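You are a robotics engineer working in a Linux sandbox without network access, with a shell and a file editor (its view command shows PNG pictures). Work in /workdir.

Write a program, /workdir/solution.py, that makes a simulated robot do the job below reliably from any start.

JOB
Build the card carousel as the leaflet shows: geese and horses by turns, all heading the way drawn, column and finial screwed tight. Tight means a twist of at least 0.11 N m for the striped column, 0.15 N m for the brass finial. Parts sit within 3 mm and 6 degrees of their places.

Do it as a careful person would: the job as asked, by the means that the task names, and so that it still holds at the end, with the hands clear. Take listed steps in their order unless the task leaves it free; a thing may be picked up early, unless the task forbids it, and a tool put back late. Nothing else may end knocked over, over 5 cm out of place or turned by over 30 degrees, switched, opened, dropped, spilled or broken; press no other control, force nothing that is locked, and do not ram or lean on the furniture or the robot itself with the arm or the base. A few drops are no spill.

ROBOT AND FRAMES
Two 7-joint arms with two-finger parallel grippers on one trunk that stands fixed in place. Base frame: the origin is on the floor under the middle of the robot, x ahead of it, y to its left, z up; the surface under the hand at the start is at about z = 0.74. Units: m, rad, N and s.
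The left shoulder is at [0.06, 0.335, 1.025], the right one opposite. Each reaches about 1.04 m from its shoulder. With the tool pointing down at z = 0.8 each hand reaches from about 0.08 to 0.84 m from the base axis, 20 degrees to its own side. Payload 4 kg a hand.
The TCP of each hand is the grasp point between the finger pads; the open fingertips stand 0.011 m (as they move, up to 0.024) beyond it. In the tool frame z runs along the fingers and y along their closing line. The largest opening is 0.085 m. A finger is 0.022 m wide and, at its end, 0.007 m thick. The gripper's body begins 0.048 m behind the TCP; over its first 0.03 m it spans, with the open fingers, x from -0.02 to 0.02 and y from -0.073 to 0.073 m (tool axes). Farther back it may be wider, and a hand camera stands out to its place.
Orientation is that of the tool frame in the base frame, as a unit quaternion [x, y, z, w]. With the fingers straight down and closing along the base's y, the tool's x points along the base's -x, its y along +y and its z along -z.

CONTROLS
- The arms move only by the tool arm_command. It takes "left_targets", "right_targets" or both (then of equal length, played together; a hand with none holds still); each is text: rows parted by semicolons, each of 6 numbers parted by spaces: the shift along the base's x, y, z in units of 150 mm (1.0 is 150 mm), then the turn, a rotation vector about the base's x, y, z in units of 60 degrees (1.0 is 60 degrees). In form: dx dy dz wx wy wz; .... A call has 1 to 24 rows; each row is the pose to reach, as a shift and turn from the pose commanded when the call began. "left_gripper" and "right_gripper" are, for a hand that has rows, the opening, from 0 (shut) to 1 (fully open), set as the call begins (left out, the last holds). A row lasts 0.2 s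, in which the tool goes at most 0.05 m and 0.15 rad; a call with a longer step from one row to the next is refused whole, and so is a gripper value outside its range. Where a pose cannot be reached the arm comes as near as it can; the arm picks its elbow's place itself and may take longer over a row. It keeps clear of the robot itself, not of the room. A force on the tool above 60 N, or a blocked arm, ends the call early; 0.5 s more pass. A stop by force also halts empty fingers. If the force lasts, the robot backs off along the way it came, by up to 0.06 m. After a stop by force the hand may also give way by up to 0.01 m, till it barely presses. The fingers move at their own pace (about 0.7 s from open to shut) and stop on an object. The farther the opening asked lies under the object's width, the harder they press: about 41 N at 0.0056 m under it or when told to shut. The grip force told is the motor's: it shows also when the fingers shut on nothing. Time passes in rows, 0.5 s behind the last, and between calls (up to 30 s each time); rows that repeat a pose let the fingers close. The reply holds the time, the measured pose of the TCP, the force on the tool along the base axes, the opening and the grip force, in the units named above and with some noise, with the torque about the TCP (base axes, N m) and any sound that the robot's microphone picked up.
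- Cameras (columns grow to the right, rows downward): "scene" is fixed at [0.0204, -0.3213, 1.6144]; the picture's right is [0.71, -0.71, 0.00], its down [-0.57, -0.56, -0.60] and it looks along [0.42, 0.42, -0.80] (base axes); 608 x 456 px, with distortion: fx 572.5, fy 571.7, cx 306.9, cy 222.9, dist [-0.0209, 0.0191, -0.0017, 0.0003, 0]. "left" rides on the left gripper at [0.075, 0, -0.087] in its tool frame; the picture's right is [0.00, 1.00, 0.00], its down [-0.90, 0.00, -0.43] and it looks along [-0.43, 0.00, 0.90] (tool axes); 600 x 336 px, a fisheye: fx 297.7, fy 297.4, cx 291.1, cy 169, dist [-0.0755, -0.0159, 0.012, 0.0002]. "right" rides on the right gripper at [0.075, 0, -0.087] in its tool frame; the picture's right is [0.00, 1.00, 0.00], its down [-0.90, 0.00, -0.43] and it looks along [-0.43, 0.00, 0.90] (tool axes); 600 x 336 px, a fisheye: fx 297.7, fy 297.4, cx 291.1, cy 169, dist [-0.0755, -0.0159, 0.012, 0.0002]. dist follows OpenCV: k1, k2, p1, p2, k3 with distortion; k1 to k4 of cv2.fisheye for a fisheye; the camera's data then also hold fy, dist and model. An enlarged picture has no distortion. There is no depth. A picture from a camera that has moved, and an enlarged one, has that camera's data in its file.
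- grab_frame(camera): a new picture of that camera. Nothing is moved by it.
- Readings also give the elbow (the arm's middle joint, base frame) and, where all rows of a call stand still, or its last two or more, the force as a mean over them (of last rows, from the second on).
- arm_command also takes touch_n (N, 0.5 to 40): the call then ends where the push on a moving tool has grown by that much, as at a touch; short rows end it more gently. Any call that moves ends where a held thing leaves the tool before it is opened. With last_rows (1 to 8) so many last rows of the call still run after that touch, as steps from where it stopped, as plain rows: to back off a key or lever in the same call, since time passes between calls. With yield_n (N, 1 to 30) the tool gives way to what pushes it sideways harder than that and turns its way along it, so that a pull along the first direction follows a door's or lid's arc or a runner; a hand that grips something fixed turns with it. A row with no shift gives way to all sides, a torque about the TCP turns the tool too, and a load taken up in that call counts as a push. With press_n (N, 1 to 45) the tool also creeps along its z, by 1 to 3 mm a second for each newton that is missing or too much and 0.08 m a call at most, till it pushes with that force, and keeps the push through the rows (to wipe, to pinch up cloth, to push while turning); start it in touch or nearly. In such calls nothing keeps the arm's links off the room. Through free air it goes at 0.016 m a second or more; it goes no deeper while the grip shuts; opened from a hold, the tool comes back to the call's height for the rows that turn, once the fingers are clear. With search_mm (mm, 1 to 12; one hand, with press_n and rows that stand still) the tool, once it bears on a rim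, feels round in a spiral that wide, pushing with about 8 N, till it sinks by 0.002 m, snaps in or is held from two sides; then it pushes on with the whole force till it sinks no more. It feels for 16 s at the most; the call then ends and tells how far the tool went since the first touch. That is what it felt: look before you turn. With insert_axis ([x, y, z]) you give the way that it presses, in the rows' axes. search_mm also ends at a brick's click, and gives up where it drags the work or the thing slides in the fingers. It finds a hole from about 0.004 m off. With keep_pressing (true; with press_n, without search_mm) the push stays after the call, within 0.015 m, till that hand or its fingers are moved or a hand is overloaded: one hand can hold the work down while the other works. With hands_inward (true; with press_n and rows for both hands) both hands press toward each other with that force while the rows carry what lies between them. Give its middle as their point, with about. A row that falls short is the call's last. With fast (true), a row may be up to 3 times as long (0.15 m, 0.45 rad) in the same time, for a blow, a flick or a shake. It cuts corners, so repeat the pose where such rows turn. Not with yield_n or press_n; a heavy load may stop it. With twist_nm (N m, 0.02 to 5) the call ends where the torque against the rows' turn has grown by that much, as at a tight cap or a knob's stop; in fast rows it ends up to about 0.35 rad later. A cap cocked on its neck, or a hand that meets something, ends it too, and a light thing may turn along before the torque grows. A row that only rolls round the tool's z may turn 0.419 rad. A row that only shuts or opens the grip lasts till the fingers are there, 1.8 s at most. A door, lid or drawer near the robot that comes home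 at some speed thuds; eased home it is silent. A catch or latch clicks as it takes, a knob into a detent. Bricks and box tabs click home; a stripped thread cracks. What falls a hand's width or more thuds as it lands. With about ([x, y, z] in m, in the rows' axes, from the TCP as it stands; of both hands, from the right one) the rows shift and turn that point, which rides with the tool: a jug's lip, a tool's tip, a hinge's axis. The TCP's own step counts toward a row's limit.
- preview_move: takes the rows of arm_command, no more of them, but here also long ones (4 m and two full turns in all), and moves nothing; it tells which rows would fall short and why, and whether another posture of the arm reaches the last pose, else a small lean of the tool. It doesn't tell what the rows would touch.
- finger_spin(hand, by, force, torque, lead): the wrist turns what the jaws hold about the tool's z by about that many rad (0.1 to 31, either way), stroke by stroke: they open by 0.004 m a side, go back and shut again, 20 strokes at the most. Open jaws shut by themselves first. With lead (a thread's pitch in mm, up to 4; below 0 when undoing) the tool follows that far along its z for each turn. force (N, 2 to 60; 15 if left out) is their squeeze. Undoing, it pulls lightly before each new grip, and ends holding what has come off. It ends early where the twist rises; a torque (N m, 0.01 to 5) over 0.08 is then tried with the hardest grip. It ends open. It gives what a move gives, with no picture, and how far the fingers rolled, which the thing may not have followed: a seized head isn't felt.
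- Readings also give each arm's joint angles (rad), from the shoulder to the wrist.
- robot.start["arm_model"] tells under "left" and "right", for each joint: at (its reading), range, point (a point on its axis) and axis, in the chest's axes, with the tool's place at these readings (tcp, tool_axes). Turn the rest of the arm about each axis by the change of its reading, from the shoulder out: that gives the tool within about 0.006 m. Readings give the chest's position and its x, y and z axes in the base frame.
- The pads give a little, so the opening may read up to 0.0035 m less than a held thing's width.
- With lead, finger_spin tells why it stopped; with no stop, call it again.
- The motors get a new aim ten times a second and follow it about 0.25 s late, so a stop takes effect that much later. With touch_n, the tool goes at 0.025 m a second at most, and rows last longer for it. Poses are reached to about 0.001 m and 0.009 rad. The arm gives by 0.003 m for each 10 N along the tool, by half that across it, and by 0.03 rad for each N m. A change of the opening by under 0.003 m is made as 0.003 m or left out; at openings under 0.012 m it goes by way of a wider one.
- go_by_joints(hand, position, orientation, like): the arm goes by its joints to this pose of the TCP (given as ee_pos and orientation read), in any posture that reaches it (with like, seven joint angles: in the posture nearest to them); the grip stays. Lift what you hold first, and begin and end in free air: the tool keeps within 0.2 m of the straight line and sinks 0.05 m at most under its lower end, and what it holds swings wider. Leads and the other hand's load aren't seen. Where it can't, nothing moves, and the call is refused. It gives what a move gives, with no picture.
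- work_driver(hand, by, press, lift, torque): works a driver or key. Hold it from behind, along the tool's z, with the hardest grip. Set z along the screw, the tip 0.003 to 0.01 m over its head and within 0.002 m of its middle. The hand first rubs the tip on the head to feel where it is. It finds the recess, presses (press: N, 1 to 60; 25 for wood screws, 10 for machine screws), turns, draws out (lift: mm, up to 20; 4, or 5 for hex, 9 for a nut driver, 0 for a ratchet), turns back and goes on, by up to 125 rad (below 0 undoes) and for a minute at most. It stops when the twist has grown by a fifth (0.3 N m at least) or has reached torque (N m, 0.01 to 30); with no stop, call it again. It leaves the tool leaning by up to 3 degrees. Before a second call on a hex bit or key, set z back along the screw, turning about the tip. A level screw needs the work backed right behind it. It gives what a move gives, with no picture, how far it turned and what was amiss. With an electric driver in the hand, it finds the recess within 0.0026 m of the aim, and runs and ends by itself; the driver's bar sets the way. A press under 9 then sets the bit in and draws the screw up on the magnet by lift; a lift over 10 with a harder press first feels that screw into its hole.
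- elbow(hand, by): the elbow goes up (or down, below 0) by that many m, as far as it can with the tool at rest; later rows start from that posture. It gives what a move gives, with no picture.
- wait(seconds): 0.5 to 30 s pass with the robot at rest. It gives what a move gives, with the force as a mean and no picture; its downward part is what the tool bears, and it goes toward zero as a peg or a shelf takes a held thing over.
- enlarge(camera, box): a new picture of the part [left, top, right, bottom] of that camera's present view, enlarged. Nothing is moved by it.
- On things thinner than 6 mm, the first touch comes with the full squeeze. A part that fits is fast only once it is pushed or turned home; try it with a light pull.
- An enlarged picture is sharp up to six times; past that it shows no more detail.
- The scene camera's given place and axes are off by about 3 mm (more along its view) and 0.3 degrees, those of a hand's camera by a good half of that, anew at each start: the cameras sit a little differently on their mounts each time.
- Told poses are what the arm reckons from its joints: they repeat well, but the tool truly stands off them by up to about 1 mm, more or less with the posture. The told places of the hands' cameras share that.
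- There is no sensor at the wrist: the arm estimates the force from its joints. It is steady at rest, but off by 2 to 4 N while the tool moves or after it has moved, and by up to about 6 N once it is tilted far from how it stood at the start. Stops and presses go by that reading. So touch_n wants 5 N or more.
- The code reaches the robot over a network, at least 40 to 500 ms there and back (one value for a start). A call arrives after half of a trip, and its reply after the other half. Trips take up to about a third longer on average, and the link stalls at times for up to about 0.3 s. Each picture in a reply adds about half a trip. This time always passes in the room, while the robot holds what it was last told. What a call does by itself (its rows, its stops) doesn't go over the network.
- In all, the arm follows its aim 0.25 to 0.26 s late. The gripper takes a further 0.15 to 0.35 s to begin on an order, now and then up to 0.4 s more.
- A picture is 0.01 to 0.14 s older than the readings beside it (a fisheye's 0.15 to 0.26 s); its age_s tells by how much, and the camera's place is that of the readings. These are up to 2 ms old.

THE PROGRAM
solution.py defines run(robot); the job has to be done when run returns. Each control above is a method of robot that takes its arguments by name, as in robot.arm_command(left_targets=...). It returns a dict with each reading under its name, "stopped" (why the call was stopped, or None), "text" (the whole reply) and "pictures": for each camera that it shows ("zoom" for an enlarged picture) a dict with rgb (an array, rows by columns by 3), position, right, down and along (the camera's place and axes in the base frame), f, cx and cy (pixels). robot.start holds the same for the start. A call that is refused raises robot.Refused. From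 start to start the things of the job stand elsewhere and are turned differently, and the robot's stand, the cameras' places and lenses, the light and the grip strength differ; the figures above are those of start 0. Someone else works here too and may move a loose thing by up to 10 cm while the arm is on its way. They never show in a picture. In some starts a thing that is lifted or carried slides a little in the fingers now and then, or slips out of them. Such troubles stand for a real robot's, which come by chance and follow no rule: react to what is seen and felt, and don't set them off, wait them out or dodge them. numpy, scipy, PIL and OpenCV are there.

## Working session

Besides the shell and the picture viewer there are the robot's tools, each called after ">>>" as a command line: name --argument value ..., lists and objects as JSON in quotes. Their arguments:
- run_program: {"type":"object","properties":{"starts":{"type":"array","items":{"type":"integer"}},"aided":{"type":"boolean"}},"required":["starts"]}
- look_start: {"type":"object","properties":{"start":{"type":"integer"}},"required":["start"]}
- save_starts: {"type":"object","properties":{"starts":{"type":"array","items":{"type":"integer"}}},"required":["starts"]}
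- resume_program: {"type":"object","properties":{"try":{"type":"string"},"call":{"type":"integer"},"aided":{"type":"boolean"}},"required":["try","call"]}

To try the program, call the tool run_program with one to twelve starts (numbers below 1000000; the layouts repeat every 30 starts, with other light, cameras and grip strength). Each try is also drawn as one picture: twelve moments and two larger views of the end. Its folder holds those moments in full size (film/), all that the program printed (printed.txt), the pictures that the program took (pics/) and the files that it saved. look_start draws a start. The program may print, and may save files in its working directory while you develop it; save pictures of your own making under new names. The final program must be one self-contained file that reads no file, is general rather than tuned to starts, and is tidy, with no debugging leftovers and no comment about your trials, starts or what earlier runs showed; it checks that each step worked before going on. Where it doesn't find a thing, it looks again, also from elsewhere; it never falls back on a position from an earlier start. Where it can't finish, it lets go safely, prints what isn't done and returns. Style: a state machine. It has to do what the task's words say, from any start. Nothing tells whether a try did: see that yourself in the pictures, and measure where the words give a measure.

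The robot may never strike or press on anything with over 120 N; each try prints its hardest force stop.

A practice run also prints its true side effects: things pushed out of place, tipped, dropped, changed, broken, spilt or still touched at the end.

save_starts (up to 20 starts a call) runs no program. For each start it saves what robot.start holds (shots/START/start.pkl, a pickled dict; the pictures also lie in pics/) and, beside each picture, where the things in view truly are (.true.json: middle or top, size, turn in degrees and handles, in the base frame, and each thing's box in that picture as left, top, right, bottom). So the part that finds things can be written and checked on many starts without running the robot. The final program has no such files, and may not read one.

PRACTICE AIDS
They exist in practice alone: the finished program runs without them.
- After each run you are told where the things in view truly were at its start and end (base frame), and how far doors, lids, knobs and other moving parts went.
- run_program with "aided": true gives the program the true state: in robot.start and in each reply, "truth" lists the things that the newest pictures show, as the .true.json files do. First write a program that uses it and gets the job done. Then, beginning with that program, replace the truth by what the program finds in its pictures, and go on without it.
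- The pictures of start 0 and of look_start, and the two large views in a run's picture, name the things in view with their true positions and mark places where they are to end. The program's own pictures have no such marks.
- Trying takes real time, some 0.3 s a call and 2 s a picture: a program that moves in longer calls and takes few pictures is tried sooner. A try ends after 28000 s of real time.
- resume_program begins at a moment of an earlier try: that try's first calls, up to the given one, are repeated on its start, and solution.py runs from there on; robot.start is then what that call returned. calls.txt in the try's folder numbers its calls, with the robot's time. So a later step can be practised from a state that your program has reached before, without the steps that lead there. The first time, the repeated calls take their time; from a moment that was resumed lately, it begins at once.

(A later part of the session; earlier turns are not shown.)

```bash
cd /workdir && cat src/30_hand.py src/35_room.py
```

```text
# ---------------------------------------------------------------- the hands

def finger_surfaces(opening):
    """Points on each of the two fingers, in the tool's axes."""
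    heights = np.arange(0, 50, 7) * MM
    thickness = np.interp(heights, millimetres(0, 15, 22, 45), millimetres(7, 8, 15, 28))
    half_width = np.interp(heights, millimetres(25, 60), millimetres(11, 20))
    finger = np.array([(x * half, opening / 2 + y, fingertip_reach(opening) - height)
                       for height, thick, half in zip(heights, thickness, half_width)
                       for x in np.linspace(-1, 1, 5) for y in (0, thick)])
    return finger, finger * [1, -1, 1]


def hand_solids(opening):
    """A gripper behind its fingers, its camera and its wrist, in the tool's axes."""
    links = [Prism(z, z, half=(15 * MM, shut + (73 * MM - shut) * opening / FULL_OPENING))
             for z, shut in millimetres((-37, 40), (-48, 50), (-62, 62), (-78, 62))]
    return links + [Prism(-78 * MM, -37 * MM, half=millimetres(20, 38)), Prism(-200 * MM, -78 * MM, 45 * MM),
                    Prism(-130 * MM, -78 * MM, half=millimetres(28, 25), x=72 * MM), Prism(-360 * MM, -200 * MM, 60 * MM)]


@lru_cache(maxsize=64)
def hand_surface(opening):
    return np.concatenate([*finger_surfaces(opening),
                           *(solid.surface(np.clip(-solid.high / 8, 8 * MM, 25 * MM)) for solid in hand_solids(opening))])


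def lean_and_spin(pose):
    """A tool's axes as its yaw with the fingers down, and the level rotation vector that then leans it."""
    leaning = turn_onto(-EZ, pose.R[:, 2])
    return turn_vector(leaning), bearing(leaning.T @ pose.R[:, 1]) - np.pi / 2


def way_out(tool):
    """The steepest direction in which open fingers leave a thing without brushing it, scaled to a rise of 1."""
    closing = tool.R[:, 1]
    return (EZ - closing[2] * closing) / (1 - closing[2] ** 2)


def thinned(way, step, angle):
    """Of stacked poses close together, those after the first that lie about a step or an angle apart."""
    strides = np.maximum(np.linalg.norm(np.diff(way.p, axis=0), axis=1) / step, turn_between(way[1:], way[:-1]) / angle)
    covered = np.cumsum(strides)
    marks = np.linspace(0, covered[-1], int(covered[-1]) + 2)[1:-1]
    return [way[k + 1] for k in np.searchsorted(covered, marks)] + [way[-1]]


class Link:
    """The robot and its newest readings."""

    def __init__(self, robot):
        self.robot = robot
        self.readings = robot.start

    def call(self, control, **arguments):
        try:
            reply = getattr(self.robot, control)(**arguments)
        except self.robot.Refused as refusal:
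            raise Trouble(f"{control} was refused: {refusal}") from None
        if "t" in reply:
            self.readings = reply
        return reply


class Hand:
    """One arm, its gripper and its camera."""

    def __init__(self, link, side):
        self.link, self.side = link, side
        self.sense = 1 if side == "left" else -1
        self.lens = link.robot.start["pictures"][side]
        self.mount_error = np.zeros(6)
        self.cast = np.zeros(2)
        self.astray = False  # whether it has fallen short of its commanded pose
        self.rest = Pose([0.38, 0.56 * self.sense, 1.05], tool_axes(170 * DEG * self.sense))

    def reading(self, name):
        return np.array(self.link.readings[f"{self.side}_{name}"])

    @property
    def pose(self):
        return Pose(self.reading("ee_pos"), Rotation.from_quat(self.reading("orientation")).as_matrix())

    @property
    def width(self):
        return float(self.reading("width"))

    def posture(self, pose):
        """With the elbow up: the arm's stretch, and the wrist's swivel, bend and roll at this pose."""
        z = pose.R[..., 2]
        span = pose.p - WRIST_TO_TCP * z - SHOULDER[self.side]
        stretch, side = np.linalg.norm(span, axis=-1), unit(np.cross(EZ, span))
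        cosine = np.clip((UPPER_ARM ** 2 + stretch ** 2 - FOREARM ** 2) / (2 * UPPER_ARM * stretch), -1, 1)[..., None]
        forearm = unit(span - UPPER_ARM * (cosine * unit(span) + np.sqrt(1 - cosine ** 2) * np.cross(unit(span), side)))
        hinge = unit(np.cross(forearm, z))
        return (stretch, angle_about(forearm, side, hinge), np.arccos(dot(forearm, z)),
                angle_about(z, hinge, -pose.R[..., 1]))

    def strain(self, pose):
        """How awkward a pose is for the arm; up to 1 it is likely to be reached."""
        stretch, swivel, bend, roll = self.posture(pose)
        return np.max(np.abs([(stretch - 0.5) / 0.22, swivel / 2.0, (bend - 1.1) / 0.85, roll / 3.3]), axis=0)

    def effort(self, pose, limit=1.0):
        """The cost of a pose in a plan; it grows with the strain, and as the wrist nears the trunk."""
        strain, wrist = self.strain(pose), pose.p - WRIST_TO_TCP * pose.R[..., 2]
        off_trunk = np.hypot(np.maximum(wrist[..., 0], 0), np.maximum(self.sense * wrist[..., 1] + 0.05, 0))
        return np.where(strain > limit, np.inf, strain ** 4 + 15 * np.maximum(0.3 - off_trunk, 0))

    def way(self, start, goal, bow=np.zeros(3), straighten=0.0):
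        """Stacked poses from the start to the goal, turning the way round that the wrist allows.

        Midway they lie off the straight line by the bow, and lose that share of their lean.
        """
        share = np.linspace(0, 1, 400)[:, None]
        bulge = np.sin(np.pi * share)
        (lean, spin), (last_lean, last_spin) = lean_and_spin(start), lean_and_spin(goal)
        leans = turns((lean + share * (last_lean - lean)) * (1 - straighten * bulge))
        for swing in sorted(wrap(last_spin - spin) + 2 * np.pi * np.array([-1, 0, 1]), key=abs)[:2]:
            way = Pose(start.p + share * (goal.p - start.p) + bulge * bow,
                       leans @ turns((spin + share * swing) * EZ) @ tool_axes(0))
            rolls = np.unwrap(np.append(self.sense * self.reading("joint angles")[6], self.posture(way)[3]))
            if abs(swing) < 5 * DEG or abs(rolls[-1]) < np.pi + (0.3 if abs(swing) < 20 * DEG else 0):
                break
        return way

    def rows(self, poses):
        """The shifts and turns that lead from the present pose through these, also beyond half a turn."""
        here, turned, rows = self.pose, np.zeros(3), []
        for pose in poses:
            short = turn_vector(pose.R @ here.R.T)
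            turned = min(short, short - 2 * np.pi * unit(short + 1e-12), key=lambda v: np.linalg.norm(v - turned))
            rows.append(np.append(pose.p - here.p, turned))
        return rows

    def targets(self, rows):
        units = np.repeat([0.15, 60 * DEG], 3)
        return {f"{self.side}_targets": ";".join(" ".join(f"{v:.6f}" for v in row / units) for row in rows)}

    def can_follow(self, way, *onward):
        """Asks the robot whether the arm gets to this way, along it, and from there to the onward poses."""
        poses = [way[0]] + thinned(way, 0.06, 0.25)
        kept = np.unique(np.linspace(0, len(poses) - 1, 24 - len(onward)).round().astype(int))
        reply = self.link.call("preview_move", **self.targets(self.rows([poses[k] for k in kept] + list(onward))))
        return "fall short" not in reply["text"]

    def send(self, rows, **options):
        """Rows of shifts and turns from the pose last commanded; returns why they were stopped, if they were."""
        reply = self.link.call("arm_command", **self.targets(rows), **options)
        self.astray = self.astray or "out of reach" in reply["text"]
        return reply["stopped"]

    def follow(self, way, step=0.04):
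        poses = thinned(way, step, 0.12) + [way[-1]]
        for k in range(0, len(poses), 24):
            stopped = self.send(self.rows(poses[k:k + 24]))
            if stopped or self.astray:
                raise Trouble(f"the {self.side} arm did not get through: {stopped or 'out of reach'}")

    def move(self, goal):
        self.follow(self.way(self.pose, goal))

    def settle(self):
        """Brings the commanded pose back to where the arm is, after it fell short."""
        if self.astray:
            self.astray = False
            self.link.call("go_by_joints", hand=self.side, position=self.reading("ee_pos").tolist(),
                           orientation=self.reading("orientation").tolist(), like=self.reading("joint angles").tolist())

    def shift(self, by, step=0.02, **options):
        """A straight move from the pose last commanded; returns why it was stopped, if it was."""
        count = int(np.linalg.norm(by) / step) + 1
        for rows in np.array_split(np.tile(np.append(by / count, np.zeros(3)), (count, 1)), -(-count // 24)):
            stopped = self.send(np.cumsum(rows, axis=0), **options)
            if stopped:
                return stopped
        return None

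    def roll(self, angle, step, **options):
        """Turns the tool about the upright; returns why it was stopped, if it was."""
        angles = np.linspace(0, angle, int(abs(angle) / step) + 2)
        return self.send([np.append(np.zeros(5), a) for a in (*angles, angle)], **options)

    def grip(self, opening):
        self.send([np.zeros(6)], **{f"{self.side}_gripper": float(np.clip(opening / FULL_OPENING, 0, 1))})

    def holds(self, grip):
        return max(grip.width - 4 * MM, 1.5 * MM) < self.width < grip.width + 3 * MM

    def glance(self):
        """A whole picture."""
        return View(self.link.call("grab_frame", camera=self.side)["pictures"][self.side], self.mount_error)

    def look(self, point, radius):
        """An enlarged picture of what lies within the radius about the point, without the fingers."""
        local = (self.pose @ CAMERA).inverse().point(point)
        middle = self.lens["f"] * through_fisheye(local, self.lens["dist"]) + [self.lens["cx"], self.lens["cy"]]
        size = np.array(self.lens["rgb"].shape[1::-1])
        widest = (0.9 * self.lens["f"] - abs(middle[0] - self.lens["cx"])) / np.sqrt(2)
        half = max(min(self.lens["f"] * np.arctan(radius / np.linalg.norm(local)), size.min() / 2, widest), 45)
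        middle = np.clip(middle, half, size - half)
        box = [int(round(v)) for v in (*(middle - half), *(middle + half))]
        view = View(self.link.call("enlarge", camera=self.side, box=box)["pictures"]["zoom"], self.mount_error)
        for finger in finger_surfaces(self.width):
            view.blind(view.tool.point(finger))
        return view

    def calibrate(self, views, shape, poses, height):
        """Finds how the camera truly sits on its mount, from views of a round part that stands at this height.

        poses are that part's poses as fitted in each view; returns its true pose.
        """
        edges = [Edges(v, seen_outline(shape, p, v), 3) for v, p in zip(views, poses)]
        start = Pose(at_height(np.mean([p.p for p in poses], 0), height))
        spread = np.array([2 * MM] * 3 + [0.12 * DEG] * 3 + [10 * MM, 10 * MM, 0.1 * MM, 0.03 * DEG, 0.03 * DEG, 0])

        def misfits(values):
            pose = start.nudged(values[6:] * spread[6:])
            for view in views:
                view.set_mount(values[:6] * spread[:6])
            return np.concatenate([e.misfit(v, seen_outline(shape, pose, v)) for v, e in zip(views, edges)])

        values = least_squares(lambda x: np.append(np.arctan(misfits(x) / 3), x), np.zeros(12)).x
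        if np.percentile(np.abs(misfits(values)), 85) > 2.5:
            raise Trouble(f"the {self.side} camera's views of the base do not agree")
        self.mount_error = values[:6] * spread[:6]
        return start.nudged(values[6:] * spread[6:])


# ---------------------------------------------------------------- the room

def on_sheet(*places):
    """Points of the leaflet, from millimetres to the right of its middle and up from its foot."""
    return np.array([(up * np.sin(LEAFLET_LEAN), -right, up * np.cos(LEAFLET_LEAN)) for right, up in places]) * MM


def sectors(first):
    """Points in every other sector of the striped disc that the leaflet shows."""
    return on_sheet(*[(127 + 24 * np.cos(a), 50 + 24 * np.sin(a)) for a in degrees(first, 360, 60)])


def mat_border(margin):
    """Points along the mat's long sides and along its ends, outside it by the margin."""
    x, y = MAT_HALF + margin
    return (np.concatenate([line((s * x, -y, 0), (s * x, y, 0), 10)[:, 0] for s in (-1, 1)]),
            np.concatenate([line((-x, s * y, 0), (x, s * y, 0), 6)[:, 0] for s in (-1, 1)]))


MAT_PATCHES = ([Patch("green", points, 0.9) for points in mat_border(-6 * MM)]
               + [Patch("green", points, wanted=False) for points in mat_border(6 * MM)])
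LEAFLET_PATCHES = [Patch("red", sectors(15), 0.8), Patch("white wood", sectors(45), 0.8),
                   Patch("red pink", on_sheet((-24, 59), (51, 152)), 0.6),
                   Patch("yellow green", on_sheet((-24, 30), (-151, 115), (-50, 115), (51, 115)), 0.7),
                   Patch("white wood", on_sheet(*[(right, up) for right in (-195, -108, 30, 190) for up in (16, 90)]))]
LEAFLET = Prism(0, LEAFLET_LENGTH, half=(30 * MM, LEAFLET_HALF_WIDTH), x=30 * MM)
SHEET = Pose(R=turn(LEAFLET_LEAN * EY))
HOLDER = Prism(0, 13 * MM, 11 * MM)
BESIDE_THE_MAT = [(Pose(side * (MAT_HALF[1] + 0.37) * EY), Prism(0, 0.12, half=(0.4, 0.3))) for side in (-1, 1)]
FAR = 50 * MM
FLOORS = ((MAT_Z + TABLE_Z) / 2, MAT_Z + 8 * MM, BASE_TOP, DECK_TOP + 2 * MM)  # under a part that lies, flat or propped


@dataclass(eq=False)
class Part:
    kind: Kind
    pose: Pose = None      # None while it has not been seen
    mounted: bool = False  # put into its seat
    turned: float = 0.0    # down its thread
    tight: bool = False
    checked: bool = False  # seen to sit in its seat

    @property
    def middle(self):
        return self.pose.point(self.kind.middle)

    @property
    def top(self):
        return self.pose.point(self.kind.surface)[:, 2].max()

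    @property
    def lying(self):
        return self.pose.lean > 45 * DEG


@dataclass
class Load:
    """A part in a hand."""
    hand: Hand
    part: Part
    grip: Grip
    source: Pose       # where it was taken from
    goal: Pose = None  # where it is being put

    @property
    def taken_lying(self):
        return self.source.lean > 45 * DEG

    def pose(self, tool=None):
        """Where the part is, or would be with the tool at this pose."""
        return (tool or self.hand.pose) @ self.grip.tool.inverse()

    def place_at(self, pose, tool=None):
        """Notes that the part is at this pose."""
        self.grip = replace(self.grip, tool=pose.inverse() @ (tool or self.hand.pose))


class Room:
    """Where everything is thought to be."""

    def __init__(self):
        self.parts = [Part(BASE, mounted=True, checked=True)] + [Part(kind) for kind in STEPS]
        self.mat = self.leaflet = None
        self.carousel = Pose()  # on its axis at z = 0, turned as the deck is
        self.holders = []
        self.load = None
        self.leads = []      # further poses at which the survey may have seen the sought part
        self.left_at = None  # where that part has left the hand

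    def mounted(self, *kinds):
        return [part for part in self.parts if part.mounted and (part.kind in kinds or not kinds)]

    def loose(self, kind):
        return [part for part in self.parts if part.kind is kind and not part.mounted]

    def to_do(self):
        """The kinds of the parts that are not yet in their places, in the leaflet's order."""
        return [part.kind for part in self.parts if not part.checked]

    def load_of(self, hand):
        return self.load if self.load and self.load.hand is hand else None

    def add_to_carousel(self, part, pose):
        part.pose, part.mounted = pose, True
        if part.kind is DECK:
            self.carousel = Pose(self.carousel.p, pose.R)

    def move_carousel(self, pose):
        for part in self.mounted():
            part.pose = pose @ self.carousel.inverse() @ (part.pose or Pose(part.kind.seat * EZ))
        self.carousel = pose

    def on_mat(self, points, margin=0.0):
        return (np.abs(self.mat.inverse().point(points)[..., :2]) < MAT_HALF + margin).all(-1)

    def over_floor(self, points):
        """The least height of the points above mat and table."""
        return (points[..., 2] - np.where(self.on_mat(points, 4 * MM), MAT_Z, TABLE_Z)).min()

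    def gap(self, points, without=()):
        """The least distance of the points from everything that stands on the table, up to FAR."""
        if self.mat is None:
            return FAR
        points = points[points[:, 2] < TABLE_Z + LEAFLET_LENGTH + FAR]
        low, high = points.min(0, initial=np.inf) - FAR, points.max(0, initial=-np.inf) + FAR
        solids = [(self.leaflet @ SHEET, LEAFLET)] + [(self.mat @ pose, solid) for pose, solid in BESIDE_THE_MAT]
        solids += [(holder, HOLDER) for holder in self.holders if HOLDER_TOP > low[2]]
        for part in self.standing_about():
            if part not in without and (np.maximum(low - part.middle, part.middle - high) < part.kind.size).all():
                solids += [(part.pose, solid) for solid in part.kind.solids]
        return min(solid.distance((points - pose.p) @ pose.R).min(initial=FAR) for pose, solid in solids)

    def standing_about(self):
        """The parts that have been seen and are not in a hand."""
        return [part for part in self.parts if part.pose and not (self.load and self.load.part is part)]

    def read(self, survey, sought):
        """Takes from a survey where the mat, the leaflet, the carousel and the loose parts are.

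        The larger parts are placed first. The sought part, if there is one, may also have fallen.
        """
        if self.mat is None:
            self.read_furniture(survey)
        self.read_carousel(survey)
        loose = [part for part in self.parts if not part.mounted and not (self.load and self.load.part is part)]
        for part in loose:
            part.pose = None
        for kind in sorted({part.kind for part in loose}, key=lambda kind: (-kind.size, kind.name)):
            lying = kind.lying(8 * DEG, FLOORS[:1]) if kind is COLUMN else []
            spotted = self.spot(survey, kind, kind.patches, kind.standing(10 * DEG) + lying)
            for part in loose:
                if part.kind is kind and part is not sought and spotted:
                    part.pose = spotted.pop(0)[1]
            if sought in loose and sought.kind is kind:
                self.leads = self.leads_for(survey, kind, spotted)
                sought.pose = self.leads.pop(0) if self.leads else None
        if not self.holders:
            self.holders = [Pose(at_height(part.pose.p, MAT_Z)) for part in self.parts
                            if part.pose and part.kind in (WASHER, GOOSE, HORSE, FLAG)]

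    def spot(self, survey, kind, patches, attitudes):
        """Where a loose part may be, as (merit, pose), best first; a place that a bulky part takes up counts less."""
        bulky = [(part.pose, solid) for part in self.standing_about() if not part.kind.foot for solid in part.kind.solids]

        def vacancy(pose):
            points = pose.point(kind.surface)
            taken = np.any([solid.distance((points - at.p) @ at.R) < MM for at, solid in bulky], axis=0)
            return max(1 - 3 * taken.mean(), 0.1)

        found = survey.search(patches, attitudes, self.on_table, 30) if attitudes else []
        return sorted([(merit * vacancy(pose), pose) for merit, pose in found if merit > 0.03], key=lambda f: -f[0])

    def leads_for(self, survey, kind, standing):
        """The poses at which to look for the sought part, the likeliest first."""
        def nearness(merit, pose):
            off = level_distance(pose.point(kind.middle), self.left_at.point(kind.middle)) if self.left_at else 0.0
            return merit * (0.15 + np.exp(-(off / 0.13) ** 2)), pose

        def best(found, count):
            return sorted([nearness(*lead) for lead in found], key=lambda lead: -lead[0])[:count]

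        fallen = self.spot(survey, kind, kind.lying_patches or kind.patches, kind.lying(10 * DEG, FLOORS))
        found = best(standing, 3) + [(merit * (1.0 if self.left_at else 0.25), pose) for merit, pose in best(fallen, 3)]
        on_carousel = self.left_at and level_distance(self.left_at.p, self.carousel.p) < BASE_RADIUS
        leads = [pose for _, pose in sorted(found, key=lambda lead: -lead[0])]
        return leads[:1] + [self.left_at] + leads[1:] if on_carousel else leads

    def read_furniture(self, survey):
        (mat_merit, mat), = survey.search(MAT_PATCHES, [Pose(MAT_Z * EZ).spun(a) for a in degrees(-12, 13, 1)])
        (merit, leaflet), = survey.search(LEAFLET_PATCHES, [Pose(TABLE_Z * EZ).spun(a) for a in degrees(-20, 21, 1)])
        if min(mat_merit, merit) < 0.05:
            raise Trouble("the mat or the leaflet is not in sight")
        self.mat, self.leaflet = mat, leaflet

    def read_carousel(self, survey):
        widest = self.widest()
        (merit, axis), = survey.search(widest.patches, [Pose(widest.seat * EZ)], lambda p: self.on_mat(p, -20 * MM))
        if merit < 0.05:
            raise Trouble("the carousel is not in sight")
        pose = Pose(at_height(axis.p, 0), self.carousel.R)
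        if widest is DECK and self.riders():
            patches = [Patch(patch.colours, (self.carousel.inverse() @ part.pose).point(patch.points), patch.share)
                       for part in self.mounted(*FIGURES) for patch in part.kind.patches[:2]]
            (_, spun), = survey.search(patches, [Pose(R=pose.R).spun(a) for a in degrees(0, 360, 6)],
                                       lambda p: np.linalg.norm(p - pose.p, axis=-1) < 5 * MM)
            pose = Pose(pose.p, spun.R)
        self.move_carousel(pose)

    def on_table(self, points):
        """How well a loose part may be at these points: on or near the mat, and before the leaflet."""
        on_plan, on_mat = self.leaflet.inverse().point(points), self.mat.inverse().point(points)
        return (((on_plan[..., 0] < 0) | (np.abs(on_plan[..., 1]) > LEAFLET_HALF_WIDTH))
                * self.on_mat(points, np.array([0.2, 0.06])) * np.where(on_mat[..., 0] > -MAT_HALF[0] - 0.02, 1.0, 0.3))

    def widest(self):
        """The kind of the uppermost disc of the carousel."""
        return self.mounted(BASE, DECK, CANOPY)[-1].kind

    def carousel_shape(self):
        """The outlines of what is seen of the carousel from above, in the frame of its uppermost disc."""
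        widest, last = self.widest(), [part.kind for part in self.mounted() if part.kind not in FIGURES][-1]
        shapes = [raised(disc_shape if kind is DECK else kind.shape, kind.seat - widest.seat) for kind in {widest, last}]
        if widest is DECK:
            shapes += [moved(lower_pole_shape if k in self.riders() else slot_shape, seat) for k, seat in enumerate(SEATS)]
        return joined(*shapes)

    def riders(self):
        """The kinds of the mounted figures, by the numbers of their seats."""
        return {round(bearing(self.carousel.inverse().point(part.pose.p)) / DECK.period) % len(SEATS): part.kind
                for part in self.mounted(*FIGURES)}

    def seats(self, kind):
        """The places in the carousel for the next part of this kind, each with a cost."""
        if kind not in FIGURES:
            on_axis_at = Pose(at_height(self.carousel.p, kind.seat))
            return [(0.5 * abs(a) if kind is FLAG else 0.0, on_axis_at.spun(self.mat.yaw - np.pi / 2 + a))
                    for a in degrees(-180, 180, 15)]
        taken = self.riders()
        return [(0.0, self.carousel.shifted(DECK.seat * EZ) @ seat) for k, seat in enumerate(SEATS)
                if k not in taken and all((other is kind) == ((k - j) % 2 == 0) for j, other in taken.items())]

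    def places(self, kind, taken_lying):
        """The seats for a part; a figure that is taken up lying may first be stood in any free slot, either way round."""
        slots = [(1.0, self.carousel.shifted(DECK.seat * EZ) @ seat.spun(flip)) for k, seat in enumerate(SEATS)
                 for flip in (0, np.pi) if kind in FIGURES and taken_lying and k not in self.riders()]
        return self.seats(kind) + slots

    def is_seat(self, kind, pose):
        return any(level_distance(pose.p, seat.p) < 5 * MM and turn_between(pose, seat) < 10 * DEG
                   for _, seat in self.seats(kind))

    def free_spots(self, part, room):
        """Points on the mat with this much room round them, the nearest to the carousel first."""
        around = np.concatenate([on_axis(5), ring(5 * MM, room - 20 * MM, 16)])
        spots = [p for p in self.mat.point(grid(30 * MM, 0.12 * EX, 0.33 * EY)) if self.gap(p + around, [part]) > 20 * MM]
        return sorted(spots, key=lambda p: level_distance(p, self.carousel.p))
```

```bash
cd /workdir && cat src/40_plan.py src/45_eyes.py
```

```text
# ---------------------------------------------------------------- plans

HOVER = 25 * MM


def cheapest(options, further_cost, confirm, tries=40):
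    """Of options (cost, ...), the one whose cost plus its further cost is least and that is confirmed, or None.

    Further costs are worked out only as far as is needed, and so many options are put to the test at the most.
    """
    heap = [(cost, k, False, option) for k, (cost, *option) in enumerate(options)]
    heapify(heap)
    while heap and heap[0][0] < np.inf and tries:
        cost, k, complete, option = heappop(heap)
        if not complete:
            heappush(heap, (cost + further_cost(*option), k, True, option))
        elif confirm(*option):
            return (cost, *option)
        tries -= complete
    return None


def tightness(gap, least, easy):
    """The cost of passing something at this distance."""
    return np.inf if gap < least else 2 * max(0.0, (easy - gap) / (easy - least)) ** 2


def detour(hand, pose):
    return 0.5 * np.linalg.norm(pose.p - hand.pose.p, axis=-1) + 0.04 * turn_between(pose, hand.pose)


def over(tool, opening, top, margin=HOVER):
    """The tool's pose drawn back from a thing with this top, till the fingers are above it by the margin."""
    lowest = tool.point(np.concatenate(finger_surfaces(opening)))[:, 2].min()
    return tool.shifted((top + margin - lowest) * way_out(tool))


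class Pilot:
    """Moves the hands through free air, one at a time and with the other one out of the way."""

    def __init__(self, hands, room):
        self.hands, self.room = hands, room

    def other(self, hand):
        return self.hands[hand is self.hands[0]]

    def bulk(self, hand):
        """Points on the hand and on what it holds, in the tool's axes."""
        points, load = hand_surface(round(hand.width, 3)), self.room.load_of(hand)
        return np.concatenate([points, load.pose(Pose()).point(load.part.kind.surface)]) if load else points

    def reaches(self, hand, pose, *onward):
        """Whether the arm gets to this pose, and from there straight to the onward ones."""
        self.park(self.other(hand))
        return any(hand.can_follow(hand.way(hand.pose, pose, straighten=share), *onward) for share in (0, 1))

    def travel(self, hand, goal, opening=None):
        self.park(self.other(hand))
        if opening and abs(hand.width - opening) > 2 * MM:
            hand.grip(opening)
        self.go(hand, goal)

    def park(self, hand):
        if np.linalg.norm(hand.pose.p - hand.rest.p) > 10 * MM:
            self.go(hand, hand.rest)

    def go(self, hand, goal):
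        """Up, across and down to the goal, as low and as straight as is clear and within reach."""
        start, points = hand.pose, self.bulk(hand)
        if min(self.room.gap(goal.shifted(rise * EZ).point(points)) for rise in np.arange(0, 0.1, 0.015)) < 2 * MM:
            raise Trouble(f"no room for the {hand.side} hand")
        aside = heading(bearing(goal.p - start.p) + np.pi / 2)
        bows = [(0.0, 0 * EZ, 0), (0.2, 0 * EZ, 1), (0.5, 0.08 * EZ, 1), (0.9, 0.16 * EZ, 1)]
        bows += [(0.2 + 4 * abs(k), k * aside, 0.5) for k in (-0.2, -0.1, 0.1, 0.2)]
        options = [(4 * rise + cost, *(Pose(at_height(p.p, max(p.p[2], min(start.p[2], goal.p[2]) + rise)), p.R)
                                       for p in (start, goal)), bow, straighten)
                   for rise in np.arange(0, 0.3, 0.02) for cost, bow, straighten in bows]

        def further_cost(*option):
            way = hand.way(*option)
            effort = hand.effort(way, 1.3).max()
            clear = effort < np.inf and all(
                pose.point(points)[:, 2].min() > MAT_Z + 10 * MM and self.room.gap(pose.point(points)) > 14 * MM
                for pose in [way[0]] + thinned(way, 0.02, 0.1))
            return 0.3 * effort if clear else np.inf

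        choice = cheapest(options, further_cost, lambda *option: hand.can_follow(hand.way(*option), goal))
        if not choice:
            raise Trouble(f"no clear way for the {hand.side} hand")
        way = hand.way(*choice[1:])
        if way.p[0, 2] > start.p[2] + 0.1 * MM:
            hand.move(way[0])
            way = hand.way(hand.pose, *choice[2:])
        hand.follow(way)
        if way.p[-1, 2] > goal.p[2] + 0.1 * MM:
            hand.move(goal)


class Planner:
    """Chooses hands, grips, places and viewpoints that the arms reach with room to spare."""

    def __init__(self, pilot):
        self.pilot, self.hands, self.room = pilot, pilot.hands, pilot.room
        self.random = np.random.default_rng(0)
        self.doubt = 0.0  # how readily the cheapest choice is passed over

    def choose(self, options, further_cost, confirm):
        return cheapest([(cost - self.doubt * self.random.gumbel(), *option) for cost, *option in options],
                        further_cost, confirm)

    def access(self, part, pose, grip):
        """The cost of bringing an open hand down to a part at this pose, and away again."""
        on_shaft = not part.kind.foot and level_distance(pose.p, self.room.carousel.p) < 10 * MM
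        without = [part] + (self.room.mounted() if on_shaft else [])
        tool = pose @ grip.tool
        points = tool.point(hand_surface(grip.opening))
        if self.room.over_floor(points) < -0.3 * MM:
            return np.inf
        return tightness(min(self.room.gap(points + rise * way_out(tool), without) for rise in (0, 0.03, 0.06)),
                         2 * MM, 14 * MM)

    def place(self, hand, part, grip, places, previews=40):
        """The best of the places (cost, pose) for a part that is held like this, as (cost, pose)."""
        tools = Pose.stack([pose for _, pose in places]) @ grip.tool
        rise = np.clip(part.kind.mouth + 40 * MM - places[0][1].p[2], 0.1 if part.kind in FIGURES else 0.05, 0.1) * EZ
        effort = np.maximum(hand.effort(tools), hand.effort(tools.shifted(rise)))

        def confirm(pose):
            return not previews or self.pilot.reaches(hand, pose.shifted(rise) @ grip.tool, pose @ grip.tool)

        return cheapest([(cost + e, pose) for (cost, pose), e in zip(places, effort)],
                        lambda pose: self.access(part, pose, grip), confirm, max(previews, 1))

    def transfer(self, part, places):
        """The best way to take a part to one of the places, as (cost, hand, grip); None if there is none."""
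        def further_cost(hand, grip):
            cost = self.access(part, part.pose, grip)
            place = cost < np.inf and self.place(hand, part, grip, places, previews=0)
            return cost + place[0] if place else np.inf

        def confirm(hand, grip):
            tool = part.pose @ grip.tool
            return (self.pilot.reaches(hand, over(tool, grip.opening, part.top, 2 * HOVER), tool)
                    and self.place(hand, part, grip, places, previews=3))

        choices = part.kind.lying_grips if part.lying else part.kind.grips
        if not places or not choices:
            return None
        tools, options = Pose.stack([part.pose @ grip.tool for grip in choices]), []
        for hand in self.hands:
            costs = np.maximum(hand.effort(tools), hand.effort(tools.shifted(0.08 * EZ))) + 0.3 * detour(hand, tools)
            options += [(cost + grip.dislike, hand, grip) for cost, grip in zip(costs, choices)]
        return self.choose(options, further_cost, confirm)

    def way_stations(self, part):
        """Places on the mat for a part that cannot go to its seat in one grip: upright, or else laid handily."""
        kind = part.kind
        spots = [] if kind.foot else self.room.free_spots(part, kind.radius + 30 * MM)[:14]
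        places = [(0.02 * k, Pose(spot).spun(yaw)) for k, spot in enumerate(spots) for yaw in degrees(0, 360, 20)]
        for spot in self.room.free_spots(part, kind.size + 20 * MM)[:12] if part.lying else []:
            for pose in kind.lying(30 * DEG, (MAT_Z + 2 * MM,)):
                steep = Pose(spot, tool_axes(bearing(pose.R[:, 2]), -45 * DEG))
                cramped = tightness(self.room.gap(steep.point(hand_surface(20 * MM)), [part]), 4 * MM, 20 * MM)
                places.append((2.5 + cramped + min(hand.effort(steep) for hand in self.hands), pose.shifted(at_height(spot, 0))))
        return places

    def turning(self, parts, angle):
        """The best way to turn one of these mounted parts about the carousel's axis, as (cost, hand, part, grip)."""
        def poses(part, grip):
            tool = part.pose @ grip.tool
            arc = [tool.turned(a * EZ, self.room.carousel.p) for a in np.linspace(0, angle, 9)]
            return [over(tool, grip.opening, part.top)] + arc

        return self.choose([(grip.dislike + hand.effort(Pose.stack(poses(part, grip))).max(), hand, part, grip)
                            for hand in self.hands for part in parts for grip in part.kind.grips],
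                           lambda hand, part, grip: self.access(part, part.pose, grip),
                           lambda hand, part, grip: self.pilot.reaches(hand, *poses(part, grip)))

    def viewpoint(self, hands, target, size, part=None, unlike=None, yaws=degrees(0, 360, 15), tilts=(-15, 0, 12, 25)):
        """The best hand and pose from which to look at the target point, as (cost, hand, pose).

        It suits the part, if one is given, and differs well from the view given as unlike.
        """
        def further_cost(hand, pose):
            sight_line = line((pose @ CAMERA).p, target, 24)[:-2, 0]
            in_the_way = part and self.room.gap(sight_line, [part]) < 8 * MM
            return tightness(self.room.gap(pose.point(self.pilot.bulk(hand))), 15 * MM, 30 * MM) + (1.0 if in_the_way else 0.0)

        sight = CAMERA.R @ unit([0, -0.14, 1])
        poses = [Pose(target, tool_axes(yaw, tilt * DEG)) @ Pose(-CAMERA.p - (size + 0.16 + farther) * sight)
                 for yaw in yaws for tilt in tilts for farther in (0, 0.05)]
        stacked = Pose.stack(poses)
        costs = 2 * np.linalg.norm(stacked.p - target, axis=1)
        if part:
            _, across, along = np.abs((stacked.R @ sight) @ part.pose.R).T
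            costs += 6 * np.maximum(0, along - np.cos(28 * DEG)) ** 0.5
            if part.kind.period == 2 * np.pi:
                costs += (2 if unlike else 4) * np.maximum(0, 0.6 - across)
        if unlike:
            costs += 30 * np.maximum(0, (stacked.R @ sight) @ unit(target - unlike.eye) - np.cos(35 * DEG))
        return self.choose([(cost, hand, pose) for hand in hands
                            for cost, pose in zip(costs + hand.effort(stacked) + detour(hand, stacked), poses)],
                           further_cost, self.pilot.reaches)

    def sighting(self, axes, target):
        """A pose from which the target point is seen past the load, with these axes if that can be."""
        hand, points = self.room.load.hand, self.pilot.bulk(self.room.load.hand)
        ahead, aside = (0.03, 0.45) if self.room.load.part.kind.radius > 40 * MM else (-0.12, 0.25)
        poses = [Pose(target, axes).spun(yaw) @ Pose(-CAMERA.p - distance * sight) for yaw in degrees(-90, 91, 30)
                 for sight in unit([(ahead, aside, 1), (ahead, -aside, 1)]) for distance in np.arange(0.13, 0.36, 0.015)]
        stacked = Pose.stack(poses)
        costs = (hand.effort(stacked) + 0.3 * detour(hand, stacked) + 1.5 * turn_between(stacked, Pose(R=axes))
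                 + 8 * np.linalg.norm((stacked @ CAMERA).p - target, axis=1))
        return self.choose(zip(costs, poses), lambda pose: tightness(self.room.gap(pose.point(points)), 18 * MM, 25 * MM),
                           lambda pose: self.pilot.reaches(hand, pose))

    def station(self, hand, camera, tilt):
        """A pose with the camera at this point, turned as nearly away from the robot as the arm likes."""
        options = [(0.15 * a ** 2, Pose(camera, tool_axes(np.pi + a, tilt)) @ Pose(-CAMERA.p)) for a in degrees(-60, 61, 15)]
        return cheapest(options, hand.effort, lambda pose: self.pilot.reaches(hand, pose))


# ---------------------------------------------------------------- looking

SURVEY_STATIONS = [(0.42, 0.17, 0), (0.42, 0.17, -25), (0.58, 0.17, -30), (0.50, 0.36, -25)]  # x, |y|, tilt
GLIMPSED, SEEN, FIGURE_SEEN, WELL_SEEN = 0.33, 0.45, 0.58, 0.7  # shares of an outline that have an edge on them


class Eyes:
    """Looks with the hands' cameras, and keeps up to date where things are thought to be."""

    def __init__(self, planner):
        self.planner, self.pilot, self.hands, self.room = planner, planner.pilot, planner.hands, planner.room
        self.surveys = 0
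        self.views = []  # of the last survey, each with the hand that took it

    def overlook(self):
        """Takes whole pictures of the table with the free hands, each time from other places."""
        free = [hand for hand in self.hands if not self.room.load_of(hand)]
        elsewhere = 0.04 * min(self.surveys, 1) * heading(2.4 * self.surveys)
        self.surveys, self.views = self.surveys + 1, []
        for hand in free:
            sides = (hand.sense,) if len(free) == 2 else (hand.sense, -0.5 * hand.sense)
            for x, y, tilt in [(x, side * y, tilt) for side in sides for x, y, tilt in SURVEY_STATIONS]:
                choice = self.planner.station(hand, elsewhere + [x, y, 1.12], tilt * DEG)
                if choice:
                    self.pilot.travel(hand, choice[1])
                    if hand.width < FULL_OPENING - 3 * MM:
                        hand.grip(FULL_OPENING)
                    self.views.append((hand, hand.glance()))

    def read_views(self, sought):
        if not self.views:
            raise Trouble("no hand gets a view of the table")
        casts = {hand: colour_cast([view for other, view in self.views if other is hand]) for hand in dict(self.views)}
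        for hand, view in self.views:
            view.set_mount(hand.mount_error)
        self.room.read(Survey([view for _, view in self.views], [casts[hand] for hand, _ in self.views]), sought)

    def calibrate(self, hand):
        """Looks at the base from all sides, to learn how the camera sits on this hand."""
        base, views, poses = self.room.parts[0], [], []
        top = base.pose.point(BASE_HEIGHT * EZ)
        around = bearing(top - SHOULDER[hand.side]) + hand.sense * degrees(40, 321, 56)
        for yaw, tilts in zip(around, 3 * [(0, -15), (25, 12, 0)]):
            choice = self.planner.viewpoint([hand], top, 0.05, yaws=yaw + degrees(-20, 21, 10), tilts=tilts)
            if choice:
                self.pilot.travel(hand, choice[2])
                views.append(hand.look(top, BASE_RADIUS + 12 * MM))
                pose, support = find(views[-1:], base_shape, base.pose, leeway(9, 9, 7, (0.6, 0.6, 0)))
                if support < SEEN:
                    raise Trouble("the base is not where it was seen")
                poses.append(pose)
        if len(views) < 3:
            raise Trouble(f"the {hand.side} hand cannot look at the base from enough sides")
        self.room.move_carousel(Pose(at_height(hand.calibrate(views, base_shape, poses, MAT_Z).p, 0)))

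    def from_two_sides(self, part, size):
        """Enlarged pictures of all within this size about a part's middle; a mounted one's carousel is measured too."""
        hands, views = self.hands, []
        while len(views) < 2:
            choice = self.planner.viewpoint(hands, part.middle, size, part, views and views[0])
            if not choice:
                raise Trouble(f"no hand can look at the {part.kind.name}")
            _, hand, pose = choice
            self.pilot.travel(hand, pose)
            if part.mounted and not views:
                self.locate_carousel(hand)
            hands = [hand]
            views.append(hand.look(part.middle, size + (8 if part.mounted else 20) * MM))
        return views

    @staticmethod
    def fit_freely(views, kind, pose, support):
        """From the best fit of a part as it ought to stand, the same or a clearly better one in any attitude."""
        spans = leeway(4, 4, 5, (8, 8, 6 if kind.period else 0))
        free, free_support = find(views, kind.shape, pose, spans, pose @ Pose(kind.middle))
        return (free, free_support) if free_support > support + 0.08 else (pose, support)

    def examine(self, part):
        """Measures a loose part that has been spotted; returns whether it is there."""
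        kind, views = part.kind, self.from_two_sides(part, part.kind.size)
        fits = []
        for guess, spans in kind.guesses(part.pose):
            fits.append(find(views, kind.shape, guess, spans, guess @ Pose(kind.middle)))
            if fits[-1][1] > WELL_SEEN:
                break
        pose, support = self.fit_freely(views, kind, *max(fits, key=lambda found: found[1]))
        rivals = [fit(views, other.shape, pose, leeway(1, 1, 1), pose)[1] for other in FIGURES
                  if kind in FIGURES and other is not kind]
        if support < (max(FIGURE_SEEN, *rivals) if rivals else SEEN):
            return False
        part.pose = pose
        return True

    def inspect(self, part):
        """Where a mounted part truly is; None if it is not seen near its seat."""
        kind, views = part.kind, self.from_two_sides(part, part.kind.size)
        lean = 6 if kind.foot else 0
        spans = leeway(2, 2, 0, (lean, lean if kind is FLAG else 0, 6 if kind.period else 0))
        pose, support = self.fit_freely(views, kind, *find(views, kind.shape, part.pose, spans, part.pose @ Pose(5 * MM * EZ)))
        return pose if support > GLIMPSED else None

    def doubtful_figures(self):
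        """The mounted figures that are not plainly seen to stand upright."""
        views = self.from_two_sides(self.room.mounted(COLUMN)[0], BASE_RADIUS + 10 * MM)
        fits = {part: find(views, part.kind.shape, part.pose, leeway(1, 1, 0, (6, 0, 0)), part.pose @ Pose(5 * MM * EZ))
                for part in self.room.mounted(*FIGURES)}
        return [part for part, (pose, support) in fits.items() if support < 0.4 or pose.lean > UPRIGHT]

    def last_look(self, hand, part):
        """Measures once more where a part is, from right above it.

        Of a flat part that is seen edge on, only the place and heading of its plane are measured.
        """
        kind, view = part.kind, hand.look(part.middle, part.kind.size + 12 * MM)
        frame = Pose(part.middle).spun(bearing(hand.pose.R[:, 1]) - np.pi / 2)
        spans = leeway(0 if kind.foot and not part.lying else 5, 5, 0, (0, 0, 4 if kind.period or part.lying else 0))
        pose, support = find([view], kind.shape, part.pose, spans, frame)
        if support < GLIMPSED:
            raise Trouble(f"the {kind.name} is not where it was seen")
        part.pose = pose

    def look_past_load(self, hand, point, radius):
        view, load = hand.look(point, radius), self.room.load_of(hand)
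        if load:
            view.blind(load.pose(view.tool).point(load.part.kind.surface))
        return view

    def locate_carousel(self, hand):
        """Measures where the carousel stands and how its deck is turned."""
        widest = self.room.widest()
        disc = self.room.carousel.shifted(widest.seat * EZ)
        view = self.look_past_load(hand, disc.point(10 * MM * EZ), CANOPY_RADIUS + 15 * MM)
        pose, support = find([view], self.room.carousel_shape(), disc, leeway(9, 9, 0, (0, 0, 29 if widest is DECK else 0)))
        if support < GLIMPSED:
            raise Trouble("the carousel is not where it was seen")
        self.room.move_carousel(pose.shifted(-widest.seat * EZ))

    def sight(self, mouth):
        """Looks past the load at the carousel; mouth is where the load must go in, in the carousel's frame."""
        room, load = self.room, self.room.load
        choice = self.planner.sighting((room.carousel @ mouth @ load.grip.tool).R, at_height(room.carousel.p, mouth.p[2]))
        if not choice:
            raise Trouble(f"the carousel cannot be seen past the {load.part.kind.name}")
        self.pilot.travel(load.hand, choice[1])
        self.locate_carousel(load.hand)
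        if load.part.kind not in FIGURES:
            if not self.measure_mouth(self.look_past_load(load.hand, room.carousel.point(mouth.p), 20 * MM), mouth, 3):
                raise Trouble(f"the place for the {load.part.kind.name} is not seen")

    def measure_mouth(self, view, mouth, span):
        """Corrects the carousel's place by the shaft's tip, hole or slot that the load must meet, if that is seen."""
        due = self.room.carousel @ mouth
        pose, support = find([view], self.room.load.part.kind.socket, due, leeway(span, span))
        if support > 0.5:
            self.room.move_carousel(self.room.carousel.shifted(pose.p - due.p))
        return support > 0.5

    def measure_foot(self, mouth):
        """Measures the foot of a slim load and the mouth below it, from one place."""
        load = self.room.load
        kind, view = load.part.kind, load.hand.look(load.pose().p - 8 * MM * EZ, 25 * MM)
        self.measure_mouth(view, mouth, 1.6)
        if load.taken_lying:
            self.measure_load()
        else:
            self.note_load(view, *find([view], kind.foot, load.pose(view.tool), leeway(12, 2.5), blank=kind.beyond_foot))

    def measure_load(self):
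        """Measures how the load sits in the fingers."""
        load = self.room.load
        kind, view = load.part.kind, load.hand.look(load.pose().point(load.part.kind.middle), load.part.kind.size + 10 * MM)
        pads = view.tool @ Pose(10 * MM * EZ)
        askew = 4 if kind.foot else 0.6
        found = find([view], kind.shape, load.pose(view.tool), leeway(4, 0.8, 2, (askew, 3, askew - 0.6)), pads)
        if found[1] < WELL_SEEN:
            slid = find([view], kind.shape, load.pose(view.tool), leeway(8, 0.8, 10, (askew, 15, askew - 0.6)), pads)
            found = slid if slid[1] > found[1] + 0.08 else found
        self.note_load(view, *found)

    def note_load(self, view, pose, support):
        if support < GLIMPSED:
            raise Trouble(f"the {self.room.load.part.kind.name} is not seen in the fingers")
        self.room.load.place_at(pose, view.tool)
```

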